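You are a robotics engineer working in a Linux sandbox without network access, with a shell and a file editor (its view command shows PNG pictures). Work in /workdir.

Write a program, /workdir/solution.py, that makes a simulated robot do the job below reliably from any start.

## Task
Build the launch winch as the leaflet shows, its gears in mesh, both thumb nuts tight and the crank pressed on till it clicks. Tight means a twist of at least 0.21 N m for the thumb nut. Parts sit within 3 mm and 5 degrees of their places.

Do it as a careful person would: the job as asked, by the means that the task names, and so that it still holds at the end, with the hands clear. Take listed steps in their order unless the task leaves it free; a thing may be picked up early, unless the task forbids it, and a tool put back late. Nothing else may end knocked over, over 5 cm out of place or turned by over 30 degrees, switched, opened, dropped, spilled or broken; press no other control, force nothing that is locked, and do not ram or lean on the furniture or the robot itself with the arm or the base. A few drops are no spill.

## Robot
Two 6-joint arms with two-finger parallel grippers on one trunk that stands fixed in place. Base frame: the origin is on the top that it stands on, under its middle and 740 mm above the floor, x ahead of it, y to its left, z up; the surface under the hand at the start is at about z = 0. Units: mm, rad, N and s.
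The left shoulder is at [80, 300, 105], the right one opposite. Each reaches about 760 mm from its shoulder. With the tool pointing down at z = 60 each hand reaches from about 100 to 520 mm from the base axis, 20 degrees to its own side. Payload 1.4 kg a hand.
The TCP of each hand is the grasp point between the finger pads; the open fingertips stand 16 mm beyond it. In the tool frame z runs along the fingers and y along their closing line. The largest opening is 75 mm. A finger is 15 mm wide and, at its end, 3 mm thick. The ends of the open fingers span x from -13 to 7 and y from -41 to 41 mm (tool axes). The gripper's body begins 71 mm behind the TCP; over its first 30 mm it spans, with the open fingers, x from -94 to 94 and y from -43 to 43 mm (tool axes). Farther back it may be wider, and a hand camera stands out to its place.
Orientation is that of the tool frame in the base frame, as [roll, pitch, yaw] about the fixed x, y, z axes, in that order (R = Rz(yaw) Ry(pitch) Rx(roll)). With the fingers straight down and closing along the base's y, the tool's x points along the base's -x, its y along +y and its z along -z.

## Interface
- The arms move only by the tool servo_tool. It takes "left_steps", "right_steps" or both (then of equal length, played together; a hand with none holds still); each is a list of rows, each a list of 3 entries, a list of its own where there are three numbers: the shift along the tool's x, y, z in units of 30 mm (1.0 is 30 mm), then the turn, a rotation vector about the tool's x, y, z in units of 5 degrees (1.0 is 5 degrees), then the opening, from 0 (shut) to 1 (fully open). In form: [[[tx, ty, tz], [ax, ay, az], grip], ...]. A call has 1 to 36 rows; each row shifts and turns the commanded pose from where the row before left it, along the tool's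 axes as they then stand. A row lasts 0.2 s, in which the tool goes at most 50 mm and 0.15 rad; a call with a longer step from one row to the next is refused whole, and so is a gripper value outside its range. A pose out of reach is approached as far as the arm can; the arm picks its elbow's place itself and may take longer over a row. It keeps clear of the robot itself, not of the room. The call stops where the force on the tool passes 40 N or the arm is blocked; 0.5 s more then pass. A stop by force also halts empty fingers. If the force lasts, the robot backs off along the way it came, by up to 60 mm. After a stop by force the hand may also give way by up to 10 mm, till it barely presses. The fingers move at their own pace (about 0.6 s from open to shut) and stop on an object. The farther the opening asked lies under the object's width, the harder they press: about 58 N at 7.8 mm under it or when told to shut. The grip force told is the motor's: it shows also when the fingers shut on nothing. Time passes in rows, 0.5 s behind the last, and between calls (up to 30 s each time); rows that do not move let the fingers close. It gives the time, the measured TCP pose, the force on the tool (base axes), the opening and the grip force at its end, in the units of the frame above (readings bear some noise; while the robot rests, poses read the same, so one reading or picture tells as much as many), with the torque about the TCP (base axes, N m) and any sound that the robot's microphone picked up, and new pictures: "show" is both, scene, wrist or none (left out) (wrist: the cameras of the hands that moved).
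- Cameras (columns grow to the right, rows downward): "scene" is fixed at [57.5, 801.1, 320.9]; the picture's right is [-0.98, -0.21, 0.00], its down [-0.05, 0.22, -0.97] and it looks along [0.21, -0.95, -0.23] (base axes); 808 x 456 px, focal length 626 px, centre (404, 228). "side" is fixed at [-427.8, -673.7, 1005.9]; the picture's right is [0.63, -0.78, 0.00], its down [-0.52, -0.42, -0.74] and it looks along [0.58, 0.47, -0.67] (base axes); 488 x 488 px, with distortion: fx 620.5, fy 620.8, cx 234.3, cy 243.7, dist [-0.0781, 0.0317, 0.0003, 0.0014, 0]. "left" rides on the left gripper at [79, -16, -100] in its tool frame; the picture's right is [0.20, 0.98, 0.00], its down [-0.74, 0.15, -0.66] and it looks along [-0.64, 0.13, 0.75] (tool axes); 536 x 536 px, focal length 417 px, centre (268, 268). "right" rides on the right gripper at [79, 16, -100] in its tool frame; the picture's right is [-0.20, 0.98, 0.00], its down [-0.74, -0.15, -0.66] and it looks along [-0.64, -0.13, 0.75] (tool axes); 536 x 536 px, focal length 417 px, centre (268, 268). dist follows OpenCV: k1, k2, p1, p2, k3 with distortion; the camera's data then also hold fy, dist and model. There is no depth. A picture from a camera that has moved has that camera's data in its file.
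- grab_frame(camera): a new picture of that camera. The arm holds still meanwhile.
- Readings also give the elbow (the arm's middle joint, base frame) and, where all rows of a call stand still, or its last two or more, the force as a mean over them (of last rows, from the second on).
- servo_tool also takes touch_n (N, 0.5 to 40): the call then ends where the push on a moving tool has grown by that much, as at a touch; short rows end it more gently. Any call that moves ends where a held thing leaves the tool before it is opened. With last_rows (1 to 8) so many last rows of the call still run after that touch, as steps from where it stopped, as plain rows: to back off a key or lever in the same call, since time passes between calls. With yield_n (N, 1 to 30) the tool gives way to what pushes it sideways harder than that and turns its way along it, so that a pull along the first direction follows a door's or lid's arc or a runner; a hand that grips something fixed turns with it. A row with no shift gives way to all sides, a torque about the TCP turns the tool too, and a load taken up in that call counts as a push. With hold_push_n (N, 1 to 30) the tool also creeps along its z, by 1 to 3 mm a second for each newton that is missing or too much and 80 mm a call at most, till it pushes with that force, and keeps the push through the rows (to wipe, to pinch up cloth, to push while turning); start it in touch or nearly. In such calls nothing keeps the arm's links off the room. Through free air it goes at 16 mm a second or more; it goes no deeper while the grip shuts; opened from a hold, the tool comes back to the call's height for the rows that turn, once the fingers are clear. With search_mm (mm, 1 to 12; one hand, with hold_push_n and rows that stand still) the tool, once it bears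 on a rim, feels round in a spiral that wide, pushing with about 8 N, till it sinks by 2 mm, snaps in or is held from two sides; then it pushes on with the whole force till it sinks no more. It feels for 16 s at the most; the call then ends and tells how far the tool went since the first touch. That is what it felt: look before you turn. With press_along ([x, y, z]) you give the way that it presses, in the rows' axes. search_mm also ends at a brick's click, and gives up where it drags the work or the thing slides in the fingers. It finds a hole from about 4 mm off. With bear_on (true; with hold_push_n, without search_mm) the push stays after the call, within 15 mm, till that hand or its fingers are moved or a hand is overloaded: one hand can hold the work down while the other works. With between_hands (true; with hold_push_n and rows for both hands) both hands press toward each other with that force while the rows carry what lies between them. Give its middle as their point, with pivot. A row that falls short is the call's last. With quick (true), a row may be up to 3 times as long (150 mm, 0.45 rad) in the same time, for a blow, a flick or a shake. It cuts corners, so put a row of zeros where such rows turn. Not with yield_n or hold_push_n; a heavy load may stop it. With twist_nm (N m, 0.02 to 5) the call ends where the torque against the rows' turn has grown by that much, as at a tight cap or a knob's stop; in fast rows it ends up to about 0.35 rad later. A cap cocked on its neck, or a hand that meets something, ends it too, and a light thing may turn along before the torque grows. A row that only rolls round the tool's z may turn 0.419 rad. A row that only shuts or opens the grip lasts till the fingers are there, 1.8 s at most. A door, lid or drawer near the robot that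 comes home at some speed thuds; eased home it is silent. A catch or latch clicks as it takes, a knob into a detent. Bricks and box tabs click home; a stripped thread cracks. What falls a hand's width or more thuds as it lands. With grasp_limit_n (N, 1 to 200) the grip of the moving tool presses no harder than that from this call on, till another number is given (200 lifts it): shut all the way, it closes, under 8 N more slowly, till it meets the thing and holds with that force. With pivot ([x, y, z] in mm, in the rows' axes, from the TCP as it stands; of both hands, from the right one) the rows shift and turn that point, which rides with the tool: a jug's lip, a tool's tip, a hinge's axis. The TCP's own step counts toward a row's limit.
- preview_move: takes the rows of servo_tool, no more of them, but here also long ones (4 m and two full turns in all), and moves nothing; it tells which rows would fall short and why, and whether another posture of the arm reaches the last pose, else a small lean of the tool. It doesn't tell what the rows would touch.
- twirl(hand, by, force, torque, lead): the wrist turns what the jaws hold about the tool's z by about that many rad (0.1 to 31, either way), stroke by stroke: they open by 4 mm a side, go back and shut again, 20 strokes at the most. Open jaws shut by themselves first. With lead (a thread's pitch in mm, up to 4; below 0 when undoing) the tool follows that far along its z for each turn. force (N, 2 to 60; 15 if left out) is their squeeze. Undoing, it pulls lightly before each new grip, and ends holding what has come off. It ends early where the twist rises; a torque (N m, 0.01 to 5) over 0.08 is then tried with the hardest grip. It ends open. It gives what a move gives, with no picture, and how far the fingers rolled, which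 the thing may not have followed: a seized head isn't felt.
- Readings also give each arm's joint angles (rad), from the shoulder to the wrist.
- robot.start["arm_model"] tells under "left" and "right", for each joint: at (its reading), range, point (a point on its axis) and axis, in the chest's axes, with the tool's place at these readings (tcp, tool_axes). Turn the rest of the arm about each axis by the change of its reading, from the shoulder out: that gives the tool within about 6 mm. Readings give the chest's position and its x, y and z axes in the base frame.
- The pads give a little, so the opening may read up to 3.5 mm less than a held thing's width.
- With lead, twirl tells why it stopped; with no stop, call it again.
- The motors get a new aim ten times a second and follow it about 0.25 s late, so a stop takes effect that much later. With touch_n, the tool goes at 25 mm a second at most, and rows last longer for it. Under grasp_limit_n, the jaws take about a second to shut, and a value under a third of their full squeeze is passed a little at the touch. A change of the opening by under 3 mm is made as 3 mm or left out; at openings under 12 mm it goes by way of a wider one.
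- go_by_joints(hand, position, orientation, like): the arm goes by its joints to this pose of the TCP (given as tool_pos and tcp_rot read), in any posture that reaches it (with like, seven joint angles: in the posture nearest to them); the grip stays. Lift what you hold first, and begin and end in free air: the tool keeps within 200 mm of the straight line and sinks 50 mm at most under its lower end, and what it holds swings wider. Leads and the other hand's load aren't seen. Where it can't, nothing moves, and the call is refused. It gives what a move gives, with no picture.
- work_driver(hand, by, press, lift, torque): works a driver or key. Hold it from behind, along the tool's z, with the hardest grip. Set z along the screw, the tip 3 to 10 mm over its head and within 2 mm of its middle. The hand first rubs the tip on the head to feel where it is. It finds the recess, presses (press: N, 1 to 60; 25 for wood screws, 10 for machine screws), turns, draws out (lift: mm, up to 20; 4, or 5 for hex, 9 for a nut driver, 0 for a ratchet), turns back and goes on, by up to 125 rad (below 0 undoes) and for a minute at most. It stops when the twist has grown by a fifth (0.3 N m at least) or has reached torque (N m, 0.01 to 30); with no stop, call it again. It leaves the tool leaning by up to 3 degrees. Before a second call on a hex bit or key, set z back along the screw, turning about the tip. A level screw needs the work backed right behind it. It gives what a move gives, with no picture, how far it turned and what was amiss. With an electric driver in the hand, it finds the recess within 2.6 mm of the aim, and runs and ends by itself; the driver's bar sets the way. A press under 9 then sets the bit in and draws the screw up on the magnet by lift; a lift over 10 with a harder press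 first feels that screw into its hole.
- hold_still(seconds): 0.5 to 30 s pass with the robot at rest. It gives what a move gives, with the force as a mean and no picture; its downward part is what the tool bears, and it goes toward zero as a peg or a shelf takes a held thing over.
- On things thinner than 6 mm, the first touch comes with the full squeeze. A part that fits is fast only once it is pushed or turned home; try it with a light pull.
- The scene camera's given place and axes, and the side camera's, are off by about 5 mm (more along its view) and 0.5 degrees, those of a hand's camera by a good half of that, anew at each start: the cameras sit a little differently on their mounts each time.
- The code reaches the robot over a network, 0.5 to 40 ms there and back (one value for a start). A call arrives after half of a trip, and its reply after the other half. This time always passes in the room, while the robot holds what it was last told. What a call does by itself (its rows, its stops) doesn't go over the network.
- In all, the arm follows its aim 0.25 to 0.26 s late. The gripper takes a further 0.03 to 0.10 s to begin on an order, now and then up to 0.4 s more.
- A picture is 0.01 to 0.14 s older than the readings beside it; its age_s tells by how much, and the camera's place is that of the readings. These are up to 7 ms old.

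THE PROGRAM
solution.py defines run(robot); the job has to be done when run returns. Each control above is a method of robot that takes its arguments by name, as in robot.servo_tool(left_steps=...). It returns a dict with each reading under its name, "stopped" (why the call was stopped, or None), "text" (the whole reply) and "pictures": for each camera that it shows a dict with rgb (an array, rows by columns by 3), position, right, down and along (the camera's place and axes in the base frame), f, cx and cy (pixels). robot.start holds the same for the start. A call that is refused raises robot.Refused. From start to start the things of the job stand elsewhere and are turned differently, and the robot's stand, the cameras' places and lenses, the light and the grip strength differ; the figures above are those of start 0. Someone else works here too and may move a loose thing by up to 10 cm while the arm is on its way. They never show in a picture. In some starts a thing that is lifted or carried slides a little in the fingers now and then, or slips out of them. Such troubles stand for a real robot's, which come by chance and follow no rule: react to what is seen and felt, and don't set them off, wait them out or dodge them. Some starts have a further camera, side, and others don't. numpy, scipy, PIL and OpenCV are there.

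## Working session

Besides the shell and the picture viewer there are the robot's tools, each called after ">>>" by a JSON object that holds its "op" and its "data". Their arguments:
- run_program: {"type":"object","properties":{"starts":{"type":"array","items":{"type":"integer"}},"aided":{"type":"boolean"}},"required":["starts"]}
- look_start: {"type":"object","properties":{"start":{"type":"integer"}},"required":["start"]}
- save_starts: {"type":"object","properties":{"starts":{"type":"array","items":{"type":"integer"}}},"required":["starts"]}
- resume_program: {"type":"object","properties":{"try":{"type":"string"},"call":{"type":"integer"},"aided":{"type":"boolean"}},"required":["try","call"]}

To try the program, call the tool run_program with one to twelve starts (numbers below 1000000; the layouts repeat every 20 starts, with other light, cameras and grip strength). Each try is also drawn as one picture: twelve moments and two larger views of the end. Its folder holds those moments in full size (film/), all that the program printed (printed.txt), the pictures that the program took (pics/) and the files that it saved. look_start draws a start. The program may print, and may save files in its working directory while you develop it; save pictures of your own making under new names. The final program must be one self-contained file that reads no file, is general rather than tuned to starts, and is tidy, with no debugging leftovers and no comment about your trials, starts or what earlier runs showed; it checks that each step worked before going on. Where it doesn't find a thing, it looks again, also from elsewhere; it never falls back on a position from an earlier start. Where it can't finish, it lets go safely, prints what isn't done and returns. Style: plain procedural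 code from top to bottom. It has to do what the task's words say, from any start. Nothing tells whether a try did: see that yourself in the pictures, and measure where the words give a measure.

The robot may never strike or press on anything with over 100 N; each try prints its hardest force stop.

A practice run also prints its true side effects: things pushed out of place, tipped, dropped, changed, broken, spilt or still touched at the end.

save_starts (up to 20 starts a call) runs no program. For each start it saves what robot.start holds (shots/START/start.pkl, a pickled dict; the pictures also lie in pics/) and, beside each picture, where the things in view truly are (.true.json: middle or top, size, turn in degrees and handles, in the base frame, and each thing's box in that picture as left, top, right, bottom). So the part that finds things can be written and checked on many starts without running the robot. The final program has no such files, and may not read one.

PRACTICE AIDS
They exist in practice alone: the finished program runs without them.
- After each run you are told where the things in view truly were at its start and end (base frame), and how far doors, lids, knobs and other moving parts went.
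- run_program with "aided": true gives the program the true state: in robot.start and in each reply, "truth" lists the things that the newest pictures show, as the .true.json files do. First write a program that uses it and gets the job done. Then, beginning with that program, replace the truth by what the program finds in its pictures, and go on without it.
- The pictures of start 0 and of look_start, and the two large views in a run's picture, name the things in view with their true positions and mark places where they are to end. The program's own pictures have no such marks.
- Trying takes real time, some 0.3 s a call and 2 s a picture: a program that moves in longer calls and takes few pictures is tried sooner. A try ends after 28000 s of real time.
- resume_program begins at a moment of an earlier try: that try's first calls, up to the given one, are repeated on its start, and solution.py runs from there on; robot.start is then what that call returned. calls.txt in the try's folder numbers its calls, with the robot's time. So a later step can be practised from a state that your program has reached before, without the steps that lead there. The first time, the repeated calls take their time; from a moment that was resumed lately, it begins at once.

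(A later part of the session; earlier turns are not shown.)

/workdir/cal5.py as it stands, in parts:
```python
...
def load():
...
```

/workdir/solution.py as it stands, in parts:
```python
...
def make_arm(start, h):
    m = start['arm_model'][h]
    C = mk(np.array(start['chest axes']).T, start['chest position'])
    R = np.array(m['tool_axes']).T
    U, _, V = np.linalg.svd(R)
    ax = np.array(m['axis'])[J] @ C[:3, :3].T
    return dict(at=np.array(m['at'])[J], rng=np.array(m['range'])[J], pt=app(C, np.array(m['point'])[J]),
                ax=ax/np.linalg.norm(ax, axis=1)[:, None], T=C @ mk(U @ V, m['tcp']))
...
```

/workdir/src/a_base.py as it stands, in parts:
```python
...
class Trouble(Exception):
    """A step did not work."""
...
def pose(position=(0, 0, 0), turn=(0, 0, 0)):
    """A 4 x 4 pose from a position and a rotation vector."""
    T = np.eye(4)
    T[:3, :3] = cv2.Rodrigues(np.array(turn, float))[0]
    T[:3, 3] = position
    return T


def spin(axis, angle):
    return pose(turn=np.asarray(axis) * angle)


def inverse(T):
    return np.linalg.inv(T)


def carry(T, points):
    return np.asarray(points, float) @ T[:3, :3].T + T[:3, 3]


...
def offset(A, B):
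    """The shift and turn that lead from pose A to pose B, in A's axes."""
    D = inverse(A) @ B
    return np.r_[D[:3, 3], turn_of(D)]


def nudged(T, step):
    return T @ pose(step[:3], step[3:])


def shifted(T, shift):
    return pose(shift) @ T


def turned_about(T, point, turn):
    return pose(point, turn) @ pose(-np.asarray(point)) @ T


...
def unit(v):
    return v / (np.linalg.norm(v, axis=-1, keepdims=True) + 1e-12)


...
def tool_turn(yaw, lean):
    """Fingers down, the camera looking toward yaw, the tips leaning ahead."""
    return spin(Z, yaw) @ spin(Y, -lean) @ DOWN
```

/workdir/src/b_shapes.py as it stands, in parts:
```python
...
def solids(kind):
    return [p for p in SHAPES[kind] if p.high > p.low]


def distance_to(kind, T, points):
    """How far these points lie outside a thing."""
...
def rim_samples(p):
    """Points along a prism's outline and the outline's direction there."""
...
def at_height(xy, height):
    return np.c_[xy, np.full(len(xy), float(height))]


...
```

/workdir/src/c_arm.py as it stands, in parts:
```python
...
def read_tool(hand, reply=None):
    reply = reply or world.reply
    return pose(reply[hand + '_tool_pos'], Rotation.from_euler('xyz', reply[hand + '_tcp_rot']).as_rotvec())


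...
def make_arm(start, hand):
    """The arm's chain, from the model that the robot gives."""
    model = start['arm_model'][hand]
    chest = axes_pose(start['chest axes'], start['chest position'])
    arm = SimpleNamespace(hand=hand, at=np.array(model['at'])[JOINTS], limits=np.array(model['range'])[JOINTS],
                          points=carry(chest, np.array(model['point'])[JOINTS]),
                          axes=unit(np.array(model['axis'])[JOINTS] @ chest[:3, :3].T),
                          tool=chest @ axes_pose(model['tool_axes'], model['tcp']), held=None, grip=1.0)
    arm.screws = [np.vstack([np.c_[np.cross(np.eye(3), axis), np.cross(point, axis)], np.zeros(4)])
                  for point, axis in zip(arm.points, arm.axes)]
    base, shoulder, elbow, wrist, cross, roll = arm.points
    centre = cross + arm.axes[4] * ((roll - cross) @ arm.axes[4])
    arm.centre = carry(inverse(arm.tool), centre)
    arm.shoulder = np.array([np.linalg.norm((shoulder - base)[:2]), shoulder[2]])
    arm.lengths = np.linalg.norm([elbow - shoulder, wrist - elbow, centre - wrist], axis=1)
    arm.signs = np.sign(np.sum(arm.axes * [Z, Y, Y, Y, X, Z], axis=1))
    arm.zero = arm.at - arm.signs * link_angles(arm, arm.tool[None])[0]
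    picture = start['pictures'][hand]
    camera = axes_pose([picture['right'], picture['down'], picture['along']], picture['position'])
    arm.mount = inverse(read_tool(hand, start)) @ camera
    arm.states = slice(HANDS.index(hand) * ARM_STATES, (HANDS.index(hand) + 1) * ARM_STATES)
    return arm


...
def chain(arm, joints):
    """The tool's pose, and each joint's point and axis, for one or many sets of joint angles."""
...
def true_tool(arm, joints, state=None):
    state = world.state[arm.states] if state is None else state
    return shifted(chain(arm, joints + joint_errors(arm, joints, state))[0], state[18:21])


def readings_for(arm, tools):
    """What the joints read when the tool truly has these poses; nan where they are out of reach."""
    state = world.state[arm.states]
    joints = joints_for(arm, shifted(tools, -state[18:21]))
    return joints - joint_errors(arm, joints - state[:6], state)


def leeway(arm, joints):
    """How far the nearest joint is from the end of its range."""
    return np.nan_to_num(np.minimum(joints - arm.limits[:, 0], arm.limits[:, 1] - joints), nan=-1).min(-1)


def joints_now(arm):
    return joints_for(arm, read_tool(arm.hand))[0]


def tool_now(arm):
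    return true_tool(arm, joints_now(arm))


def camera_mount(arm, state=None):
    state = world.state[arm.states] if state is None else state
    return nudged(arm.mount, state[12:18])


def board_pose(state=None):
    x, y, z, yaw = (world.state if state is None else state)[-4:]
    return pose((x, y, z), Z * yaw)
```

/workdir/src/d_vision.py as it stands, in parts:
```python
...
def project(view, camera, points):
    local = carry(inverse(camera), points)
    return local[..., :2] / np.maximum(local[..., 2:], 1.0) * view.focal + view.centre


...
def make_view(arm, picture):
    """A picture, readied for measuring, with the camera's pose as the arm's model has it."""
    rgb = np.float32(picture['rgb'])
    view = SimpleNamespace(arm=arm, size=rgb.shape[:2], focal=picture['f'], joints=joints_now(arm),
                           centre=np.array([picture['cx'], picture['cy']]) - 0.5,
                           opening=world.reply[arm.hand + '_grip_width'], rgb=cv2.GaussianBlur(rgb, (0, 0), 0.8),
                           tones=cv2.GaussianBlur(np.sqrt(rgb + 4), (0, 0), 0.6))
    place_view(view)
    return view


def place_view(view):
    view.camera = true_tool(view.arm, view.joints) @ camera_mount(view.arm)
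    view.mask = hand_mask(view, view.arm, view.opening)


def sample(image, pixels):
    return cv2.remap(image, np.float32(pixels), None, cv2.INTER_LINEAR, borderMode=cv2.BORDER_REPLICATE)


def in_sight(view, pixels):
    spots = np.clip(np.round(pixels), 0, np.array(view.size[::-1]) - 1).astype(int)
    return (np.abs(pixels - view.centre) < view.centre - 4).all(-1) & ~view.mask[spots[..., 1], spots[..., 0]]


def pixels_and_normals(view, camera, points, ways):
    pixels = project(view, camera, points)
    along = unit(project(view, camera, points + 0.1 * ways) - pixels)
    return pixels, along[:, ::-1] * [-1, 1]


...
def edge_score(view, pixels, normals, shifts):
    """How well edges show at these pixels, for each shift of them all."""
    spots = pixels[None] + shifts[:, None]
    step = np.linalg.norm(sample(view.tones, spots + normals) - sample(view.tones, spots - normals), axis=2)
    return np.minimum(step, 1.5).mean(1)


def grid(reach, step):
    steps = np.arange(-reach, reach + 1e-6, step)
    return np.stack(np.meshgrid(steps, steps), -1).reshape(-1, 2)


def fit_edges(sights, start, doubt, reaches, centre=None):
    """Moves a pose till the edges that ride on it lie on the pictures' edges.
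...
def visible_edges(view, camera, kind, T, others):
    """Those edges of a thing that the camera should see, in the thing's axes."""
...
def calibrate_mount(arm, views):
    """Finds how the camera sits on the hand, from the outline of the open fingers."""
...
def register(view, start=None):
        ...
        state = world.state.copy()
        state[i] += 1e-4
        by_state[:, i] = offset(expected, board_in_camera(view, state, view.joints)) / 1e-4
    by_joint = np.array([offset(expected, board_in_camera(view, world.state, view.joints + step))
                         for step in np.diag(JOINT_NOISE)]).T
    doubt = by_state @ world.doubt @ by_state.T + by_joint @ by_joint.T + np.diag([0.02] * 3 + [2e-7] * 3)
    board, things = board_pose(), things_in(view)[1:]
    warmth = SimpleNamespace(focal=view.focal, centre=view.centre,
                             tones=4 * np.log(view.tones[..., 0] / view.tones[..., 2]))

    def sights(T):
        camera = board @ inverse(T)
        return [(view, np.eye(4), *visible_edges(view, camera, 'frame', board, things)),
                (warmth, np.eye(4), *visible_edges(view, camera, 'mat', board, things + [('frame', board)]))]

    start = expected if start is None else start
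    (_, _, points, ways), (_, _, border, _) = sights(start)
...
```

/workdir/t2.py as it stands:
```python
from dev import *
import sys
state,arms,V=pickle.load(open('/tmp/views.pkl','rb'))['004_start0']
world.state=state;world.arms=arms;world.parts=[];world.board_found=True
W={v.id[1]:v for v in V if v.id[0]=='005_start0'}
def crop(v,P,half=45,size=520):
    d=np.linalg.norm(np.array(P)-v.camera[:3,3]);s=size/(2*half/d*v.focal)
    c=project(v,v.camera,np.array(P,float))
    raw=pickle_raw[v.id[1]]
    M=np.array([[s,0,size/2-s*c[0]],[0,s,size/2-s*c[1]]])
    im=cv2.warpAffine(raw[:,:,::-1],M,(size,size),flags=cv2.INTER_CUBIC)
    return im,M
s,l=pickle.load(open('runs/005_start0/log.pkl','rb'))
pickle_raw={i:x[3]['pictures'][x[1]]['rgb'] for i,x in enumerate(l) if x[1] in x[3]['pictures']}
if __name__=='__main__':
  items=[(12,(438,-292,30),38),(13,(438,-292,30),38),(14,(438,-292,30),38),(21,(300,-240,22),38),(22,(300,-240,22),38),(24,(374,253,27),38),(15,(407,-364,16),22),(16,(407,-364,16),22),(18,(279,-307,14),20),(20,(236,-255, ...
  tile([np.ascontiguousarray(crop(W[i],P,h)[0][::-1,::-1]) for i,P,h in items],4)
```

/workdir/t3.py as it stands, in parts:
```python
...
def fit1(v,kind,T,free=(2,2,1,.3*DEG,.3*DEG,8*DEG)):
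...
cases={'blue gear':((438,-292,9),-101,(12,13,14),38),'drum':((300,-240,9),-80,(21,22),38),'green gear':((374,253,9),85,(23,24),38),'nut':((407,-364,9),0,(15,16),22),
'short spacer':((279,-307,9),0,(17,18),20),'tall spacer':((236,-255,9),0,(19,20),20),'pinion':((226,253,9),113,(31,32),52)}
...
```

```bash
cd /workdir && export OMP_NUM_THREADS=1 && python3 - <<'E'
from t2 import *
for i in(13,15,24,26):
    v=W[i];b=board_pose();P,Wd=visible_edges(v,v.camera,'mat',b,[])
    px,n=pixels_and_normals(v,inverse(b)@v.camera,P,Wd)
    out=project(v,inverse(b)@v.camera,P+np.cross(Wd,Z))-px
    wm=4*np.log(v.tones[...,0]/v.tones[...,2])
    k=len(P)//2
    print(i,len(P),np.sign((out*n).sum(1)).mean(),sample(wm,(px[k]+np.arange(-10,11)[:,None]*n[k])[None])[0])
E
```

```text
13 30 1.0 [-2.75 -2.69 -2.68 -2.72 -2.76 -2.74 -2.64 -2.52 -2.53 -2.55 -2.57 -2.58 -2.54 -2.5  -2.48 -2.49 -2.54 -2.52 -2.44 -2.37 -2.36]
15 23 1.0 [0.35 0.33 0.34 0.34 0.35 0.35 0.36 0.37 0.43 0.59 0.82 1.05 1.24 1.31 1.32 1.32 1.3  1.25 1.33 1.66 1.81]
24 29 1.0 [-0.27 -0.33 -0.36 -0.46 -0.58 -0.69 -0.75 -0.76 -0.76 -0.75 -0.73 -0.71 -0.68 -0.58 -0.33 -0.05  0.09  0.15  0.17  0.19  0.16]
26 29 1.0 [0.48 0.49 0.48 0.48 0.49 0.5  0.51 0.52 0.55 0.6  0.67 0.8  0.92 1.01 1.03 0.96 0.89 0.88 0.88 0.9  1.03]
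```

```bash
cd /workdir && export OMP_NUM_THREADS=1 && sed -i 's/tones=4 \* np.log(view.tones\[..., 0\] \/ view.tones\[..., 2\]))/tones=12 * np.log(view.tones[..., 0] \/ view.tones[..., 2]))/' src/d_vision.py && python3 t1.py | grep -v "^(" ; python3 - <<'E'
import sys;sys.path.insert(0,'/workdir')
from t3 import *
for kind,(P,yaw,ids,half) in cases.items():
    for i in ids:
        T,f,ph=fit1(W[i],kind,pose(P,Z*yaw*DEG),free=(3,3,3,.3*DEG,.3*DEG,8*DEG));print(kind,i,T[:3,3]-P+[0,0,.4],round(f,2))
E
```

```text
right 0.952020202020202 [-0.66  2.11 -3.84 -0.3   0.   -0.14]
left 0.9363867684478372 [ 2.71  1.04 -0.98 -0.01  0.11 -0.03]
rms [0.99 0.89 0.9  0.19 0.27 0.31] 79 113
right [ 0.37 -0.71  0.24  0.12  0.77  2.06] [-0.   -0.73  0.09 -1.95 -1.95  0.  ] [-0.14 -0.41 -0.32] [-0.07 -0.08  0.1 ] [ 1.28 -0.21 -0.65]
left [ 0.07  0.01 -0.7   0.19  0.35  3.08] [ 0.   -0.52 -0.38 -1.66 -5.    0.  ] [ 0.05 -0.43  0.06] [-0.06  0.13  0.06] [-3.47  2.06 -1.62]
rms [0.77 0.71 0.69 0.14 0.14 0.13] 83 113
right [ 0.37 -0.66  0.16  0.16  0.73  2.1 ] [ 0.   -0.73  0.06 -1.99 -1.87  0.  ] [-0.12 -0.56 -0.34] [-0.09 -0.07  0.06] [ 1.44 -0.37 -0.56]
left [ 0.08  0.06 -0.98  0.28  0.31  3.1 ] [ 0.   -0.51 -0.56 -1.74 -6.56  0.01] [ 0.05 -0.67  0.01] [-0.06  0.15  0.1 ] [-3.26  2.16 -1.71]
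right 0.9696969696969697 [-0.72 -0.96  2.44 -0.02 -0.08  0.13]
left 0.9595959595959596 [-4.42 -1.58 -4.41  0.3  -0.06  0.09]
rms [0.93 0.95 0.59 0.26 0.13 0.1 ] 72 73
right [-0.08 -1.14 -0.06 -2.54 -1.1  -1.79] [ 0.   -0.69 -0.36 -1.12 -3.03  0.02] [ 0.1   0.02 -0.25] [ 0.04 -0.09 -0.22] [-9.17 -0.2  -0.8 ]
left [ 0.4  -0.15 -0.2   1.16  1.73  0.51] [-0.   -0.31 -0.27 -1.59 -3.97  0.01] [ 0.06 -0.16 -0.3 ] [ 0.05 -0.   -0.08] [ 4.2  -1.93 -1.48]
rms [0.64 0.57 0.49 0.12 0.12 0.09] 72 73
right [-0.13 -1.04 -0.27 -2.5  -1.1  -1.83] [ 0.   -0.65 -0.48 -1.   -3.    0.03] [ 0.12  0.04 -0.27] [ 0.04 -0.09 -0.24] [-9.57 -0.19 -1.07]
left [ 0.41 -0.26 -0.16  1.18  1.72  0.53] [-0.   -0.36 -0.26 -1.58 -4.41  0.02] [ 0.05 -0.16 -0.35] [ 0.06  0.   -0.06] [ 4.47 -2.09 -1.66]
blue gear 12 [-0.32  2.02 -2.72] 0.94
blue gear 13 [-0.6   1.21 -3.21] 0.92
blue gear 14 [ 0.11  2.32 -3.04] 0.94
drum 21 [ 1.39  1.01 -2.11] 0.92
drum 22 [ 1.02  2.67 -0.98] 0.87
green gear 23 [-1.62  2.94 -4.53] 0.83
green gear 24 [ 1.13  3.   -4.89] 0.58
nut 15 [ 0.05 -0.67 -3.3 ] 0.85
nut 16 [-0.93  2.1  -2.5 ] 0.88
short spacer 17 [-0.39  0.79 -2.16] 0.95
short spacer 18 [ 0.32 -0.48 -1.54] 0.85
tall spacer 19 [ 0.36  1.16 -1.81] 0.97
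tall spacer 20 [ 0.66 -1.09 -1.16] 0.87
pinion 31 [-0.13 -0.27  0.28] 0.86
pinion 32 [-1.09  4.62 -2.64] 0.81
```

```bash
cd /workdir && export OMP_NUM_THREADS=1 && cat > t7.py <<'E'
from t3 import *
# camera poses from all things at their true places
Tc=np.array([[-0.89,-0.2,-0.42,446.13],[-0.41,-0.07,0.91,104.93],[-0.21,0.98,-0.02,20.7],[0,0,0,1]]);u,_,vt=np.linalg.svd(Tc[:3,:3]);Tc[:3,:3]=u@vt
things=[('frame',pose((285,-60,0))),('mat',pose((285,-60,0))),('bridge',pose((408,-60,18.4)))]+[(k,pose(np.array(c[0])-[0,0,.4],Z*(c[1]-.3)*DEG)) for k,c in cases.items()]+[('axle',pose((225,y,8.6))) for y in(118,154,190)]+[('nut',pose((355,77,8.6))),('crank',Tc)]
out=[]
for v in V:
    if v.tag in('finger','other'):continue
    warm=SimpleNamespace(focal=v.focal,centre=v.centre,tones=12*np.log(v.tones[...,0]/v.tones[...,2]))
    O=pose(carry(v.camera,(0,0,200)))
    def sights(T):
        cam=O@inverse(T);r=[]
        for k,(kind,A) in enumerate(things):
            P,Wd=visible_edges(v,cam,kind,A,[t for t in things if t[1] is not A and t[0]!='mat'])
            r.append((warm if kind=='mat' else v,np.eye(4),carry(inverse(O)@A,P),Wd@A[:3,:3].T))
        return r
    T0=inverse(v.camera)@O;S=sights(T0);P=np.vstack([s[2] for s in S if s[0] is v]);Wd=np.vstack([s[3] for s in S if s[0] is v])
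    if len(P)<30:continue
    px,n=pixels_and_normals(v,inverse(T0),P,Wd);sh=grid(14,1);s=sh[edge_score(v,px,n,sh).argmax()]
    T,c,f=fit_edges(sights,shifted(T0,np.r_[s*200/v.focal,0]),np.diag(np.array([5,5,5,1*DEG,1*DEG,1*DEG])**2),(6,4,3,3,2,2,2),T0)
    out.append((v.id,v.tag,v.arm.hand,v.joints,T,O,c,f))
pickle.dump((arms,out),open('/tmp/cams.pkl','wb'))
print([round(o[-1],2) for o in out])
E
python3 t7.py | sed 's/np.float64//g' | tr -d '()'; cat > t8.py <<'E'
from dev import *
from scipy.optimize import least_squares
arms,out=pickle.load(open('/tmp/cams.pkl','rb'))
for h in HANDS:
    a=arms[h];D=[o for o in out if o[2]==h and o[-1]>.7]
    def res(x,show=False):
        r=[]
        for id,tag,_,q,T,O,c,f in D:
            E=inverse(true_tool(a,q,x[:21])@camera_mount(a,x[:21]))@O
            e=offset(T,E);r.append(np.linalg.solve(np.linalg.cholesky(c+np.diag([.4]*3+[.1*DEG]*3)**2),e))
            if show and (id[0][2]=='5' or id[1]%3==0):print(id[0][:3],id[1],tag[:6],chain(a,q)[0][:3,3].round(),e[:3],e[3:]/DEG,(q/DEG).round())
        return np.r_[np.concatenate(r),x[:21]/ARM_DOUBT]
    s=least_squares(res,np.zeros(21),x_scale=ARM_DOUBT,loss='soft_l1');x=s.x;print(h,s.cost/len(D),x[:6]/DEG,(x[6:12]+SAG)/DEG,x[12:15],x[15:18]/DEG,x[18:]);res(x,True)
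E
python3 t8.py
```

```text
[0.85, 0.85, 0.86, 0.87, 0.9, 0.87, 0.85, 0.87, 0.89, 0.89, 0.89, 0.88, 0.89, 0.93, 0.9, 0.83, 0.84, 0.88, 0.86, 0.86, 0.9, 0.86, 0.92, 0.93, 0.86, 0.94, 0.87, 0.9, 0.9, 0.9, 0.9, 0.75, 0.82, 0.9, 0.94, 0.87, 0.85, 0.92, 0.9, 0.9, 0.9, 0.85, 0.86, 0.85, 0.84, 0.82, 0.83, 0.85, 0.86, 0.85, 0.83, 0.84, 0.83, 0.83, 0.82, 0.86, 0.82, 0.83, 0.84, 0.92, 0.8, 0.88, 0.88, 0.79, 0.88, 0.86, 0.85, 0.73, 0.79, 0.83, 0.75, 0.72, 0.77, 0.66, 0.92, 0.9, 0.91, 0.89, 0.84, 0.91, 0.71, 0.88, 0.77, 0.91, 0.79, 0.94, 0.31, 0.79, 0.59, 0.68, 0.8, 0.76, 0.83, 0.82, 0.87, 0.86, 0.82, 0.86]
right 6.542526759940483 [ 0.3  -0.09  0.14  0.09  0.67  2.12] [ 0.   -0.25  0.19 -1.24 -2.79  0.  ] [-0.04 -0.1  -1.33] [-0.19 -0.05  0.01] [ 0.79 -1.06 -1.19]
004 0 frame [298. -94. 133.] [-0.39 -0.03 -0.32] [ 0.26 -0.23  0.13] [36. 11. 90. 76. 95. 66.]
004 3 frame [247. -53. 141.] [ 0.13 -0.96 -1.15] [-0.12 -0.16  0.06] [ 53.   7.  92.  76. 105.  73.]
004 6 frame [186. -39. 177.] [-0.04  0.23 -1.92] [-0.35 -0.07  0.13] [ 66.   1.  91.  79. 106.  59.]
004 9 frame [ 257. -105.  134.] [ 0.11 -0.08 -0.84] [-0.14 -0.2  -0.03] [42.  7. 95. 75. 92. 24.]
004 12 frame [284. -66. 127.] [-0.05 -0.15 -0.75] [-0.18 -0.12 -0.04] [44. 22. 78. 81. 90. 13.]
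004 15 frame [298. -49. 148.] [-1.18  1.05 -0.68] [-0.39 -0.22  0.15] [47. 21. 74. 79. 90. -6.]
004 18 frame [ 254. -164.  168.] [-1.34  1.15 -0.04] [-0.46 -0.11  0.27] [ 30. -15. 108.  72.  72. -47.]
004 21 frame [290. -51. 144.] [-0.72  0.37 -1.78] [-0.72 -0.25  0.06] [ 47.  11.  87.  69.  82. -33.]
004 24 short  [ 211. -303.  120.] [-0.15  1.54  0.54] [0.48 0.01 0.33] [ -1. -41. 133.  64.  87. -13.]
004 27 double [ 405. -250.   77.] [-0.41  1.58  1.95] [ 0.28 -0.48  0.24] [  9.   4. 113.  38.  89.  -7.]
004 30 drum g [ 218. -252.  115.] [-0.02  0.99  0.21] [0.22 0.08 0.21] [ 16. -39. 133.  61.  86. -12.]
004 33 thumb  [ 432. -321.   49.] [0.61 1.89 0.51] [ 0.69 -0.08  0.05] [-1. 38. 73. 73. 94. -5.]
005 12 blue [ 453. -295.   78.] [ 0.06 -1.45  1.1 ] [ 0.6  -0.12 -0.19] [ 1. 41. 61. 80. 90.  1.]
005 13 blue [ 438. -296.   79.] [-0.24 -0.43  2.32] [ 0.54 -0.24  0.28] [  1.   2. 118.  24.  90.   1.]
005 14 blue [ 441. -288.   73.] [-0.55 -1.54  2.66] [ 0.19 -0.2  -0.12] [  0.  20.  92.  56.  75. -49.]
005 15 nut [ 428. -373.   46.] [0.13 0.87 1.43] [ 0.48 -0.24 -0.1 ] [-11.  35.  76.  69.  90.  -0.]
005 16 nut [ 414. -370.   61.] [ 0.32 -1.29  1.5 ] [ 0.43 -0.03  0.05] [-11.  -4. 131.  12.  89.  -1.]
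005 17 short [ 279. -328.   53.] [ 0.05 -0.12  0.24] [ 0.51 -0.48 -0.16] [-17.  -3. 124.  60.  90.  54.]
005 18 short [ 273. -320.   53.] [-0.36 -1.02 -0.68] [ 0.9  -0.52  0.21] [  8. -12. 132.  60. 121.  89.]
005 19 tall [ 241. -234.   57.] [ 0.04 -1.01  0.24] [-0.12  0.05 -0.19] [ 30.  -9. 128.  61.  90. -51.]
005 20 tall [ 233. -267.   63.] [-0.49  0.92  0.06] [ 0.58 -0.21  0.18] [ 16. -21. 135.  66. 110.  87.]
005 21 red [ 320. -237.   62.] [ 0.21 -1.27  1.12] [ 0.16  0.02 -0.33] [ 15.  11. 107.  63.  90.  -6.]
005 22 red [ 309. -235.   64.] [ 0.04 -0.78  1.65] [ 0.03 -0.01 -0.13] [  3. -16. 135.  40.  60. -53.]
left 8.629443892519845 [ 0.21 -0.55 -1.63  0.55  0.21  3.42] [-0.   -0.73 -1.37 -0.67 -4.34  0.01] [-0.07 -0.63 -0.67] [-0.16  0.09  0.3 ] [-1.04  1.81 -3.78]
004 36 frame [233. -18. 128.] [-0.51  0.98 -1.98] [ 0.04 -0.3   0.07] [ 63.  20.  79.  81. 107.  93.]
004 39 frame [219. -62. 149.] [-1.19  0.34 -2.67] [ 0.42 -0.11 -0.1 ] [ 68.  26.  66.  80. 106.  62.]
004 42 frame [203.  34. 171.] [-0.93 -0.25 -1.83] [ 0.39 -0.11  0.05] [62.  4. 89. 74. 99. 33.]
004 45 frame [232.  42. 148.] [ 0.01  0.09 -1.23] [ 0.2   0.05 -0.11] [ 57.  -2. 102.  59.  93.   9.]
004 48 frame [234. -61. 151.] [-0.01  0.11 -1.88] [ 0.33 -0.07 -0.1 ] [64. 25. 68. 72. 91.  6.]
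004 51 frame [300.  41. 162.] [-1.27 -0.99  0.12] [ 0.27 -0.21 -0.15] [ 47.  14.  80.  72.  83. -26.]
004 54 frame [305.  61. 161.] [-0.9  -0.61  0.98] [ 0.14 -0.01  0.07] [ 44.  13.  81.  75.  79. -44.]
004 57 frame [335.  34. 163.] [-1.72 -0.91  0.81] [ 0.33 -0.2  -0.07] [ 44.  24.  65.  84.  76. -65.]
004 60 steel  [191. 183. 117.] [ 0.17 -0.79  0.13] [ 0.06  0.01 -0.22] [ 42. -41. 135.  56.  90.  -0.]
004 63 pinion [183. 264. 131.] [ 0.2  -2.35  2.61] [-0.72 -0.57 -0.57] [ 17. -47. 132.  70.  88. -10.]
004 66 double [353. 226.  72.] [ 0.35 -1.07  3.22] [-0.27 -0.31 -0.17] [ 15.  -6. 124.  37.  91.  -5.]
004 69 thumb  [317.   7.  55.] [ 0.37  1.66 -0.58] [ 0.22 -0.03  0.22] [ 55.  31.  80.  68.  90. -64.]
004 72 winch  [391.  32.  67.] [1.13 1.87 1.22] [-0.1  -0.06  0.19] [ 44.  36.  71.  69.  90. -65.]
005 23 green [399. 258.  68.] [ 0.32 -0.6   3.66] [-0.94 -0.26  0.2 ] [ 6. 25. 86. 68. 90.  7.]
005 25 crank [446. 116.  59.] [2.31 2.46 4.03] [-0.5  -0.66  0.39] [25. 52. 45. 85. 90.  1.]
005 28 crank [438. 139.  52.] [0.93 0.82 2.82] [-0.63 -0.83  0.01] [21. 33. 77. 66. 98. 62.]
005 29 crank [422.  98.  59.] [0.7  1.07 1.89] [-0.21 -0.34  0.36] [ 35.  34.  76.  71.  90. -86.]
005 30 crank [422. 102. 108.] [ 0.34 -1.12  1.32] [ 0.06 -0.21  0.23] [  34.   34.   64.   87.   90. -111.]
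005 31 pinion [227. 255. 119.] [0.73 0.52 0.75] [-0.31  0.1   0.2 ] [ 19. -22. 122.  73.  82. -50.]
005 32 pinion [222. 254. 118.] [ 0.04 -1.65  0.55] [-0.78 -0.31 -0.15] [ 11. -23. 123.  77.  99.  71.]
005 33 axle [235. 185. 111.] [ 0.54  1.34 -0.25] [-0.1   0.02  0.47] [ 35.  -4. 111.  73.  90.  -6.]
005 34 axle [207. 206. 116.] [0.98 0.02 0.72] [-0.14 -0.05 -0.09] [ 31. -37. 133.  59.  86.  -9.]
005 35 axle [207. 182. 118.] [-0.52 -0.03 -0.44] [-0.05 -0.2  -0.14] [ 43. -21. 122.  73. 109.  73.]
```

```bash
cd /workdir && export OMP_NUM_THREADS=1 && cat > src/e_room.py <<'E'
# ---------------------------------------------------------------- room to move

FULL_OPENING = 75.0
JOINT_MARGIN = 0.05


def carry_all(poses, points):
    return points @ np.swapaxes(poses[:, :3, :3], 1, 2) + poses[:, None, :3, 3]


def hand_balls(arm, opening):
    """Balls that cover the hand: their centres in tool axes, and their radii."""
    balls = []
    for z in (15, 11, 6, 0, -7, -15, -24, -34, -45, -56, -66):
        far = np.interp(z, (-66, -37.5, 1.1, 15), (-78, -52.6, -17.6, -5))
        faces = np.interp(z, (-66, 1.1), (3.5, 0)), np.interp(z, (-66, -48, -12, 15), (26, 22.3, 7.5, 2.8))
        balls += [(x, side * (opening / 2 + y), z, max(-z / 30, 0))
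                  for x in np.linspace(far, 6.4, 3 + (15 - z) // 11) for y in faces for side in (1, -1)]
    balls += [(x, y, -78, 14) for x in np.linspace(-84, 5, 8) for y in np.linspace(-36, 36, 6)]
    balls += [(-44, 0, z, 44) for z in (-125, -165, -205)]
    eye = arm.mount[:3, 3]
    balls += [(*point, 14) for point in np.linspace((0, 0, -140), eye - 30 * arm.mount[:3, 2], 5)]
    balls += [(*(eye - back * arm.mount[:3, 2]), 24) for back in (5, 22)]
    return np.array(balls)


def part_balls(kind, T):
    points = np.vstack([at_height(rim_samples(p)[0][::3], height) for p in solids(kind)
                        for height in np.linspace(p.low, p.high, 2 + int((p.high - p.low) / 12))])
    return np.c_[carry(T, points), np.zeros(len(points))]


def ground_at(points):
    """The height of the board or the table under these points."""
    if not world.board_found:
        return np.zeros(np.shape(points)[:-1])
    local = carry(inverse(board_pose()), points)
    return (np.abs(local[..., :2] - BOARD_MIDDLE) < BOARD_HALF).all(-1) * BOARD_TOP + board_pose()[2, 3]


def room_from(things, tools, balls):
    """For each tool pose, how near the balls come to these things."""
    points = carry_all(tools, balls[:, :3])
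    room = np.full(points.shape[:2], 30.0)
    for kind, T in things:
        near = np.linalg.norm(points - T[:3, 3], axis=2) - balls[:, 3] < (330 if kind == 'frame' else 150)
        near &= points[..., 2] - balls[:, 3] < 150
        room[near] = np.minimum(room[near], distance_to(kind, T, points[near]) - (near * balls[:, 3])[near])
    return room.min(1)


def room_over_ground(tools, balls):
    points = carry_all(tools, balls[:, :3])
    return (points[..., 2] - balls[:, 3] - ground_at(points)).min(1)


def room_in_bounds(tools, balls):
    """How far the balls keep from the leaflet behind the board and from what lies beyond its ends."""
    points, radii = carry_all(tools, balls[:, :3]), balls[:, 3]
    if not world.board_found:
        return np.minimum(points[..., 2] - 105, world.farthest + 0.5 * points[..., 2] - points[..., 0]).min(1)
    x, y, z = np.moveaxis(carry(inverse(board_pose()), points), -1, 0)
    leaflet = np.max([(198 + 0.6 * z - x) / 1.17, np.abs(y) - 240, z - 285], axis=0)
    cloths = np.maximum(np.minimum(y + 420, 430 - y), z - np.where(y < 0, 105, 65))
    return (np.minimum(leaflet, cloths) - radii).min(1)


def distance_to_link(points, start, end):
    along = (end - start)[:, None]
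    share = np.clip(((points - start[:, None]) * along).sum(-1) / (along ** 2).sum(-1), 0, 1)
    return np.linalg.norm(points - start[:, None] - share[..., None] * along, axis=-1)


def room_from_robot(arm, joints, balls):
    """How near the hand comes to its own arm and to the trunk, and the forearm to the table."""
    tools, links, _ = chain(arm, joints)
    balls = np.vstack([balls[balls[:, 3] > 0][::3], balls[-2:], balls[:4]])
    points = carry_all(tools, balls[:, :3])
    foot, zero = links[:, 0] * [1, 1, 0], np.zeros((len(joints), 3))
    room = [distance_to_link(points, links[:, 1], links[:, 2]) - 42,
            distance_to_link(points, foot, foot + 90 * Z) - 45,
            distance_to_link(points, zero, zero + 50 * Z) - 60,
            distance_to_link(points, zero, zero + (-150, 0, 450)) - 25]
    return np.minimum((np.min(room, axis=0) - balls[:, 3]).min(1), links[:, 3:5, 2].min(1) - 90)


def obstacles(but=None):
    things = [('frame', board_pose())] if world.board_found else []
    return things + [(part.kind, part.pose) for part in world.parts if part.pose is not None and part is not but]


def free_room(arm, joints, balls):
    """For each of these joint readings, how near the hand and its load come to anything."""
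    tools = true_tool(arm, joints)
    return np.min([room_from(obstacles(), tools, balls), room_over_ground(tools, balls),
                   room_in_bounds(tools, balls) + 10, room_from_robot(arm, joints, balls) + 10], axis=0)


def moving_balls(arm):
    balls = hand_balls(arm, world.reply[arm.hand + '_grip_width'])
    return np.vstack([part_balls(arm.held.part.kind, arm.held.pose), balls]) if arm.held else balls


def raised(arm, joints, level, radius):
    """The joint readings for the same pose at least this high and this far from the arm's foot, leaning if need be."""
    T = true_tool(arm, joints)
    out = (T[:3, 3] - arm.points[0]) * [1, 1, 0]
    T = shifted(T, max(level - T[2, 3], 0) * Z + max(radius - np.linalg.norm(out), 0) * unit(out))
    options = readings_for(arm, np.array([turned_about(T, T[:3, 3], np.cross(unit(out), Z) * lean * DEG)
                                          for lean in (0, 4, 8, 14, -8, 20, -16, 28, 36, -28)]))
    fitting = options[leeway(arm, options) > JOINT_MARGIN / 2]
    return fitting[0] if len(fitting) else joints


def fine_path(corners, step):
    legs = [np.linspace(a, b, 2 + int(np.abs(b - a).max() / step))[1:] for a, b in zip(corners, corners[1:])]
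    return np.vstack([corners[0], *legs])


def route(arm, goal):
    """Joint readings to pass on the way to the goal: the lowest way that is free."""
    start, balls = joints_now(arm), moving_balls(arm)
    wanted = min(12.0, free_room(arm, np.array([start, goal]), balls).min() - 1.5)
    best = None
    for level, radius in [(0, 0), (70, 0), (100, 0), (130, 0), (160, 0), (160, 240), (195, 260), (230, 300)]:
        corners = [start, raised(arm, start, level, 0), raised(arm, start, level, radius),
                   raised(arm, goal, level, radius), raised(arm, goal, level, 0), goal]
        room = free_room(arm, fine_path(corners, 0.03), balls).min()
        if best is None or room > best[0]:
            best = room, corners
        if room >= wanted:
            break
    if best[0] < min(wanted, 3):
        raise Trouble('there is no free way')
    return best[1]


# ---------------------------------------------------------------- moving

def row(arm, step=np.zeros(6)):
    return [[float(v) for v in step[:3] / 30], [float(v) for v in step[3:] / (5 * DEG)], float(arm.grip)]


def send(arm, rows, **options):
    """Plays rows; gives the reason if they were stopped."""
    for first in range(0, len(rows), 36):
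        world.reply = world.robot.servo_tool(**{arm.hand + '_steps': rows[first:first + 36]}, show='none', **options)
        if world.reply['stopped']:
            return world.reply['stopped']
    return None


def rows_along(arm, poses, pace):
    """Rows that follow these poses, by about pace mm each, starting and ending gently."""
    steps = np.array([offset(a, b) for a, b in zip(poses, poses[1:])])
    effort = np.max([np.linalg.norm(steps[:, :3], axis=1) / pace, np.linalg.norm(steps[:, 3:], axis=1) / 0.13], axis=0)
    marks = np.r_[0, np.cumsum(effort + 1e-9)]
    shares = np.r_[0.5, np.ones(int(marks[-1])), 0.5] if marks[-1] > 0.5 else np.ones(1)
    rows, at = [], poses[0]
    for mark in np.cumsum(shares) / shares.sum() * marks[-1]:
        i = min(np.searchsorted(marks, mark) - 1, len(steps) - 1)
        then = nudged(poses[i], steps[i] * (mark - marks[i]) / (marks[i + 1] - marks[i]))
        rows.append(row(arm, offset(at, then)))
        at = then
    return rows


def rows_to(arm, tools, pace):
    """Rows that take the tool in straight lines through these true poses."""
    joints = readings_for(arm, np.array(tools))
    if leeway(arm, joints).min() < -0.01:
        raise Trouble('the place is out of reach')
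    return rows_along(arm, [read_tool(arm.hand), *chain(arm, joints)[0]], pace)


def miss(arm, tool):
    """How far the tool is from a pose, in mm; a degree counts as 2 mm."""
    gap = offset(tool_now(arm), tool)
    return max(np.linalg.norm(gap[:3]), 2 * np.linalg.norm(gap[3:]) / DEG)


def glide(arm, tool, pace=12.0):
    """A short straight move."""
    stopped = send(arm, rows_to(arm, [tool], pace) + [row(arm)])
    if stopped:
        raise Trouble('the arm was stopped: ' + stopped)


def travel(arm, tool):
    """Takes the hand to a true pose by a free way, after the other arm has made room."""
    for other in world.arms.values():
        if other is not arm:
            park(other)
    follow(arm, tool)


def follow(arm, tool):
    goal = readings_for(arm, tool)[0]
    if leeway(arm, goal) < 0:
        raise Trouble('the place is out of reach')
    arm.parked = False
    for _ in range(2):
        poses = chain(arm, fine_path(route(arm, goal), 0.05))[0]
        stopped = send(arm, rows_along(arm, poses, 28.0 if arm.held else 42.0) + [row(arm)])
        if stopped:
            raise Trouble('the arm was stopped: ' + stopped)
        if miss(arm, tool) < 15:
            return
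    raise Trouble('the arm fell short')


def park(arm):
    """Takes an arm to its own side, out of the other's way."""
    if not arm.parked:
        swing = SIDE[arm.hand] * 50 * DEG
        spot = arm.points[0] * [1, 1, 0] + (250 * np.cos(swing), 250 * np.sin(swing), 185)
        follow(arm, pose(spot) @ tool_turn(swing, 12 * DEG))
        arm.parked = True


def set_opening(arm, opening):
    arm.grip = float(np.clip(opening / FULL_OPENING, 0, 1))
    send(arm, [row(arm)] * 2)
    return world.reply[arm.hand + '_grip_width']


def photograph(arm):
    world.reply = world.robot.grab_frame(camera=arm.hand)
    return make_view(arm, world.reply['pictures'][arm.hand])
E
sed -i 's/held=None, grip=1.0)/held=None, grip=1.0,\n                          parked=False)/' src/c_arm.py
grep -n "grab_frame" -r runs/*/calls.txt | head -3; cat runs/005_start0/calls.txt | head -5; python3 -c "
import pickle
s,l=pickle.load(open('runs/005_start0/log.pkl','rb'))
r=l[20][3];print(list(r.keys()));print(r['text'][:1500]); print(list(r['pictures']['right'].keys()))"
```

```text
1 1.9 s servo_tool
2 3.7 s servo_tool
3 5.4 s servo_tool
4 7.2 s servo_tool
5 8.9 s servo_tool
['stopped', 'text', 'clock', 'left_tool_pos', 'left_tcp_rot', 'left_contact_force', 'left_mean force', 'left_wrist_torque', 'left_grip_width', 'left_grasp_force', 'left_joint angles', 'left_elbow', 'right_tool_pos', 'right_tcp_rot', 'right_contact_force', 'right_mean force', 'right_wrist_torque', 'right_grip_width', 'right_grasp_force', 'right_joint angles', 'right_elbow', "right joints allow a turn about the tool's z of", 'chest position', 'chest axes', 'truth', 'pictures']
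clock: 76.2
left_tool_pos: [401.5, 295.9, 132.8]
left_tcp_rot: [-3.131, 0.014, -3.135]
left_contact_force: [0.2, 0.5, -0.5]
left_mean force: [-0.31, -0.3, -0.02]
left_wrist_torque: [-0.02, 0.0, 0.03]
left_grip_width: 74.5
left_grasp_force: 0.1
left_joint angles: [0.005, 0.436, 0.0, 1.257, 1.435, 1.56, 0.012]
left_elbow: [191.9, 299.1, 344.1]
right_tool_pos: [232.5, -266.9, 63.3]
right_tcp_rot: [-3.135, 0.349, 1.904]
right_contact_force: [0.5, 1.0, 1.3]
right_mean force: [-0.25, -0.08, 0.29]
right_wrist_torque: [0.01, 0.01, 0.04]
right_grip_width: 74.2
right_grasp_force: 0.1
right_joint angles: [0.279, -0.365, 0.0, 2.347, 1.147, 1.92, 1.515]
right_elbow: [-10.9, -319.9, 352.1]
right joints allow a turn about the tool's z of: [0.349, -4.014]
chest position: [-0.1, 0.0, 105.0]
chest axes: [[1.0, 0.0, 0.0], [0.0, 1.0, 0.0], [0.0, 0.0, 1.0]]
['position', 'right', 'down', 'along', 'f', 'cx', 'cy', 'age_s', 'rgb']
```

```bash
cd /workdir && export OMP_NUM_THREADS=1 && cat > src/g_search.py <<'E'
# ---------------------------------------------------------------- looking about

def outlooks(arm):
    """High poses from which the hand's camera overlooks the table."""
    tools = []
    for swing in SIDE[arm.hand] * np.arange(-100, 41, 20) * DEG:
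        for radius, height, lean in ((230, 180, 0), (260, 210, 15), (330, 145, 0), (370, 175, 15), (450, 140, 20)):
            spot = arm.points[0] * [1, 1, 0] + (radius * np.cos(swing), radius * np.sin(swing), height)
            tools += [pose(spot) @ tool_turn(swing, lean * DEG) @ spin(Z, roll * DEG) for roll in (-105, -70, -35, 0, 35, 70, 105)]
    joints = readings_for(arm, np.array(tools))
    fitting = leeway(arm, joints) > JOINT_MARGIN
    return np.array(tools)[fitting][free_room(arm, joints[fitting], hand_balls(arm, FULL_OPENING)) > 20]


def spots_in_sight(view, camera, spots):
    """Which of these spots on the table the camera shows near enough, with room round them."""
    away = spots - camera[:3, 3]
    seen = (np.linalg.norm(away, axis=1) < 430) & (unit(away)[:, 2] < -0.45) & (away @ camera[:3, 2] > 50)
    for shift in ((18, 18, 0), (18, -18, 0), (-18, 18, 0), (-18, -18, 0), (0, 0, 40)):
        seen &= in_sight(view, project(view, camera, spots + shift))
    return seen


def best_outlook(weights):
    """The arm and the pose that show most of the weighted spots, for little travel."""
    options = []
    for arm in world.arms.values():
        now = tool_now(arm)
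        for tool in outlooks(arm):
            shown = weights[spots_in_sight(arm.blank, tool @ camera_mount(arm), world.spots)].sum()
            way = np.linalg.norm(tool[:3, 3] - now[:3, 3]) + 150 * np.linalg.norm(offset(now, tool)[3:])
            options.append((shown / (1 + way / 1000), arm, tool))
    return max(options, key=lambda option: option[0])
E
cat > dbg.py <<'E'
# ---- dev hook
import pickle, copy, time, traceback, os
np.set_printoptions(suppress=True, linewidth=200, precision=2)
class Logger:
    def __init__(s, robot):
        s.robot = robot; s.start = robot.start; s.Refused = robot.Refused; s.log = []; s.n = 0; s.marks = {}
    def __getattr__(s, name):
        f = getattr(s.robot, name)
        def g(**k):
            snap = snapshot() if name == 'grab_frame' else None
            t = time.time(); r = f(**k); s.n += 1
            s.log.append(dict(n=s.n, name=name, args=k, reply=r, snap=snap, real=time.time() - t))
            return r
        return g
def snapshot():
    d = {k: v for k, v in vars(world).items() if k not in ('robot', 'reply')}
    blanks = {h: a.blank for h, a in world.arms.items()}
    for a in world.arms.values(): a.blank = None
    out = pickle.dumps(d)
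    for h, a in world.arms.items(): a.blank = blanks[h]
    return out
def save_log(L):
    pickle.dump((L.start, L.log, L.marks), open('log.pkl', 'wb'))
def truth(name=None):
    return [t for t in world.reply.get('truth', []) if name in (None, t['name'])]
E
cat > x1.py <<'E'
def run(robot):
    L = Logger(robot); t0 = time.time(); print('t0', t0 % 10000)
    try:
        start = robot.start
        world.robot, world.reply, world.parts, world.board_found = L, start, [], False
        world.state = np.zeros(2 * ARM_STATES + 4); world.doubt = np.diag(np.r_[ARM_DOUBT, ARM_DOUBT, 30, 30, .5, 3 * DEG] ** 2)
        world.arms = {h: make_arm(start, h) for h in HANDS}
        world.farthest = max(read_tool(h)[0, 3] for h in HANDS) + 40
        world.spots = np.array([(x, y, 10.) for x in range(0, 500, 20) for y in range(-660, 661, 20)])
        for a in world.arms.values():
            a.blank = make_view(a, start['pictures'][a.hand]); a.views = [a.blank]
            print(calibrate_mount(a, a.views)); place_view(a.blank); del a.views
        w = np.exp(-((world.spots[:, 0] - 300) / 250) ** 2 - (world.spots[:, 1] / 450) ** 2)
        for k in range(12):
            s, a, T = best_outlook(w)
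            try: travel(a, T)
            except Trouble as e: print('trouble', e, world.reply['text'][:300])
            v = photograph(a); w[spots_in_sight(v, v.camera, world.spots)] *= .02
            print(k, a.hand, T[:3, 3], round(s, 1), round(w.sum(), 1), round(miss(a, T), 1), world.reply['clock'])
    except Exception: traceback.print_exc()
    print('real', time.time() - t0, sum(e['real'] for e in L.log), L.n, time.time() % 10000)
    save_log(L)
E
cat > build.sh <<'E'
#!/bin/bash
# build.sh            -> final program ; build.sh x.py -> dev build
cd /workdir
python3 - "$@" <<'P'
import glob,sys
parts=[open(f).read().strip('\n') for f in sorted(glob.glob('src/[a-y]*.py'))]
if len(sys.argv)>1: parts+=[open(f).read() for f in ['dbg.py']+sys.argv[1:]]
open('solution.py','w').write('\n\n\n'.join(parts)+'\n')
P
python3 -m py_compile solution.py && wc -l solution.py
E
chmod +x build.sh; ./build.sh x1.py
cat > mock.py <<'E'
# kinematic stand-in for quick checks of the planning code
import pickle,numpy as np,copy
def make(ns,k):
    start=pickle.load(open(f'/workdir/shots/{k}/start.pkl','rb'))
    class R:
        class Refused(Exception):pass
        def __init__(s): s.start=start;s.r={a:b for a,b in start.items() if a!='pictures'};s.r['stopped']=None;s.rows=0
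        def servo_tool(s,show='none',**k):
            for h in('left','right'):
                rows=k.get(h+'_steps')
                if not rows:continue
                assert len(rows)<=36
                T=ns['read_tool'](h,s.r)
                for t,a,g in rows:
                    assert np.linalg.norm(t)*30<=50 and np.linalg.norm(a)*5*np.pi/180<=.15,(t,a)
                    T=ns['nudged'](T,np.r_[np.array(t)*30,np.array(a)*5*np.pi/180])
                s.r=dict(s.r);s.r[h+'_tool_pos']=T[:3,3].tolist();s.r[h+'_tcp_rot']=ns['Rotation'].from_matrix(T[:3,:3]).as_euler('xyz').tolist();s.r[h+'_grip_width']=75*g
                s.r['clock']+=.5+.2*len(rows)
            return s.r
        def grab_frame(s,camera): return dict(s.r,pictures={camera:start['pictures'][camera]})
    return R()
if __name__=='__main__':
    import sys,os
    ns={};exec(compile(open('/workdir/solution.py').read(),'solution.py','exec'),ns);os.chdir('/tmp');ns['run'](make(ns,int(sys.argv[1])))
E
python3 mock.py 0
```

```text
939 solution.py
t0 1907.2989449501038
0.9772727272727273
0.9770992366412213
0 right [189.9  -74.83 210.  ] 95.4 570.9 0.1 5.0
1 left [259.07 132.88 210.  ] 71.3 471.2 0.1 11.200000000000001
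2 right [ 304.22 -211.07  210.  ] 51.4 404.7 0.1 16.6
3 right [ 14.75 -43.95 210.  ] 44.2 341.6 0.1 19.3
4 left [319.9 300.  210. ] 36.3 292.9 0.1 25.9
5 right [ 304.22 -388.93  210.  ] 27.9 256.4 0.1 31.5
6 right [ 259.07 -132.88  210.  ] 24.2 222.2 0.1 34.2
7 right [244.9   20.43 175.  ] 22.6 193.4 0.1 36.7
8 right [124.15  64.38 175.  ] 22.1 165.9 0.0 39.2
9 left [259.07 467.12 210.  ] 20.0 140.6 0.1 47.0
10 left [124.15 -64.38 175.  ] 15.8 113.7 0.0 56.400000000000006
11 right [ 259.07 -467.12  210.  ] 10.9 100.7 0.1 65.4
real 3.9383671283721924 0.008419036865234375 32 1911.2373263835907
```

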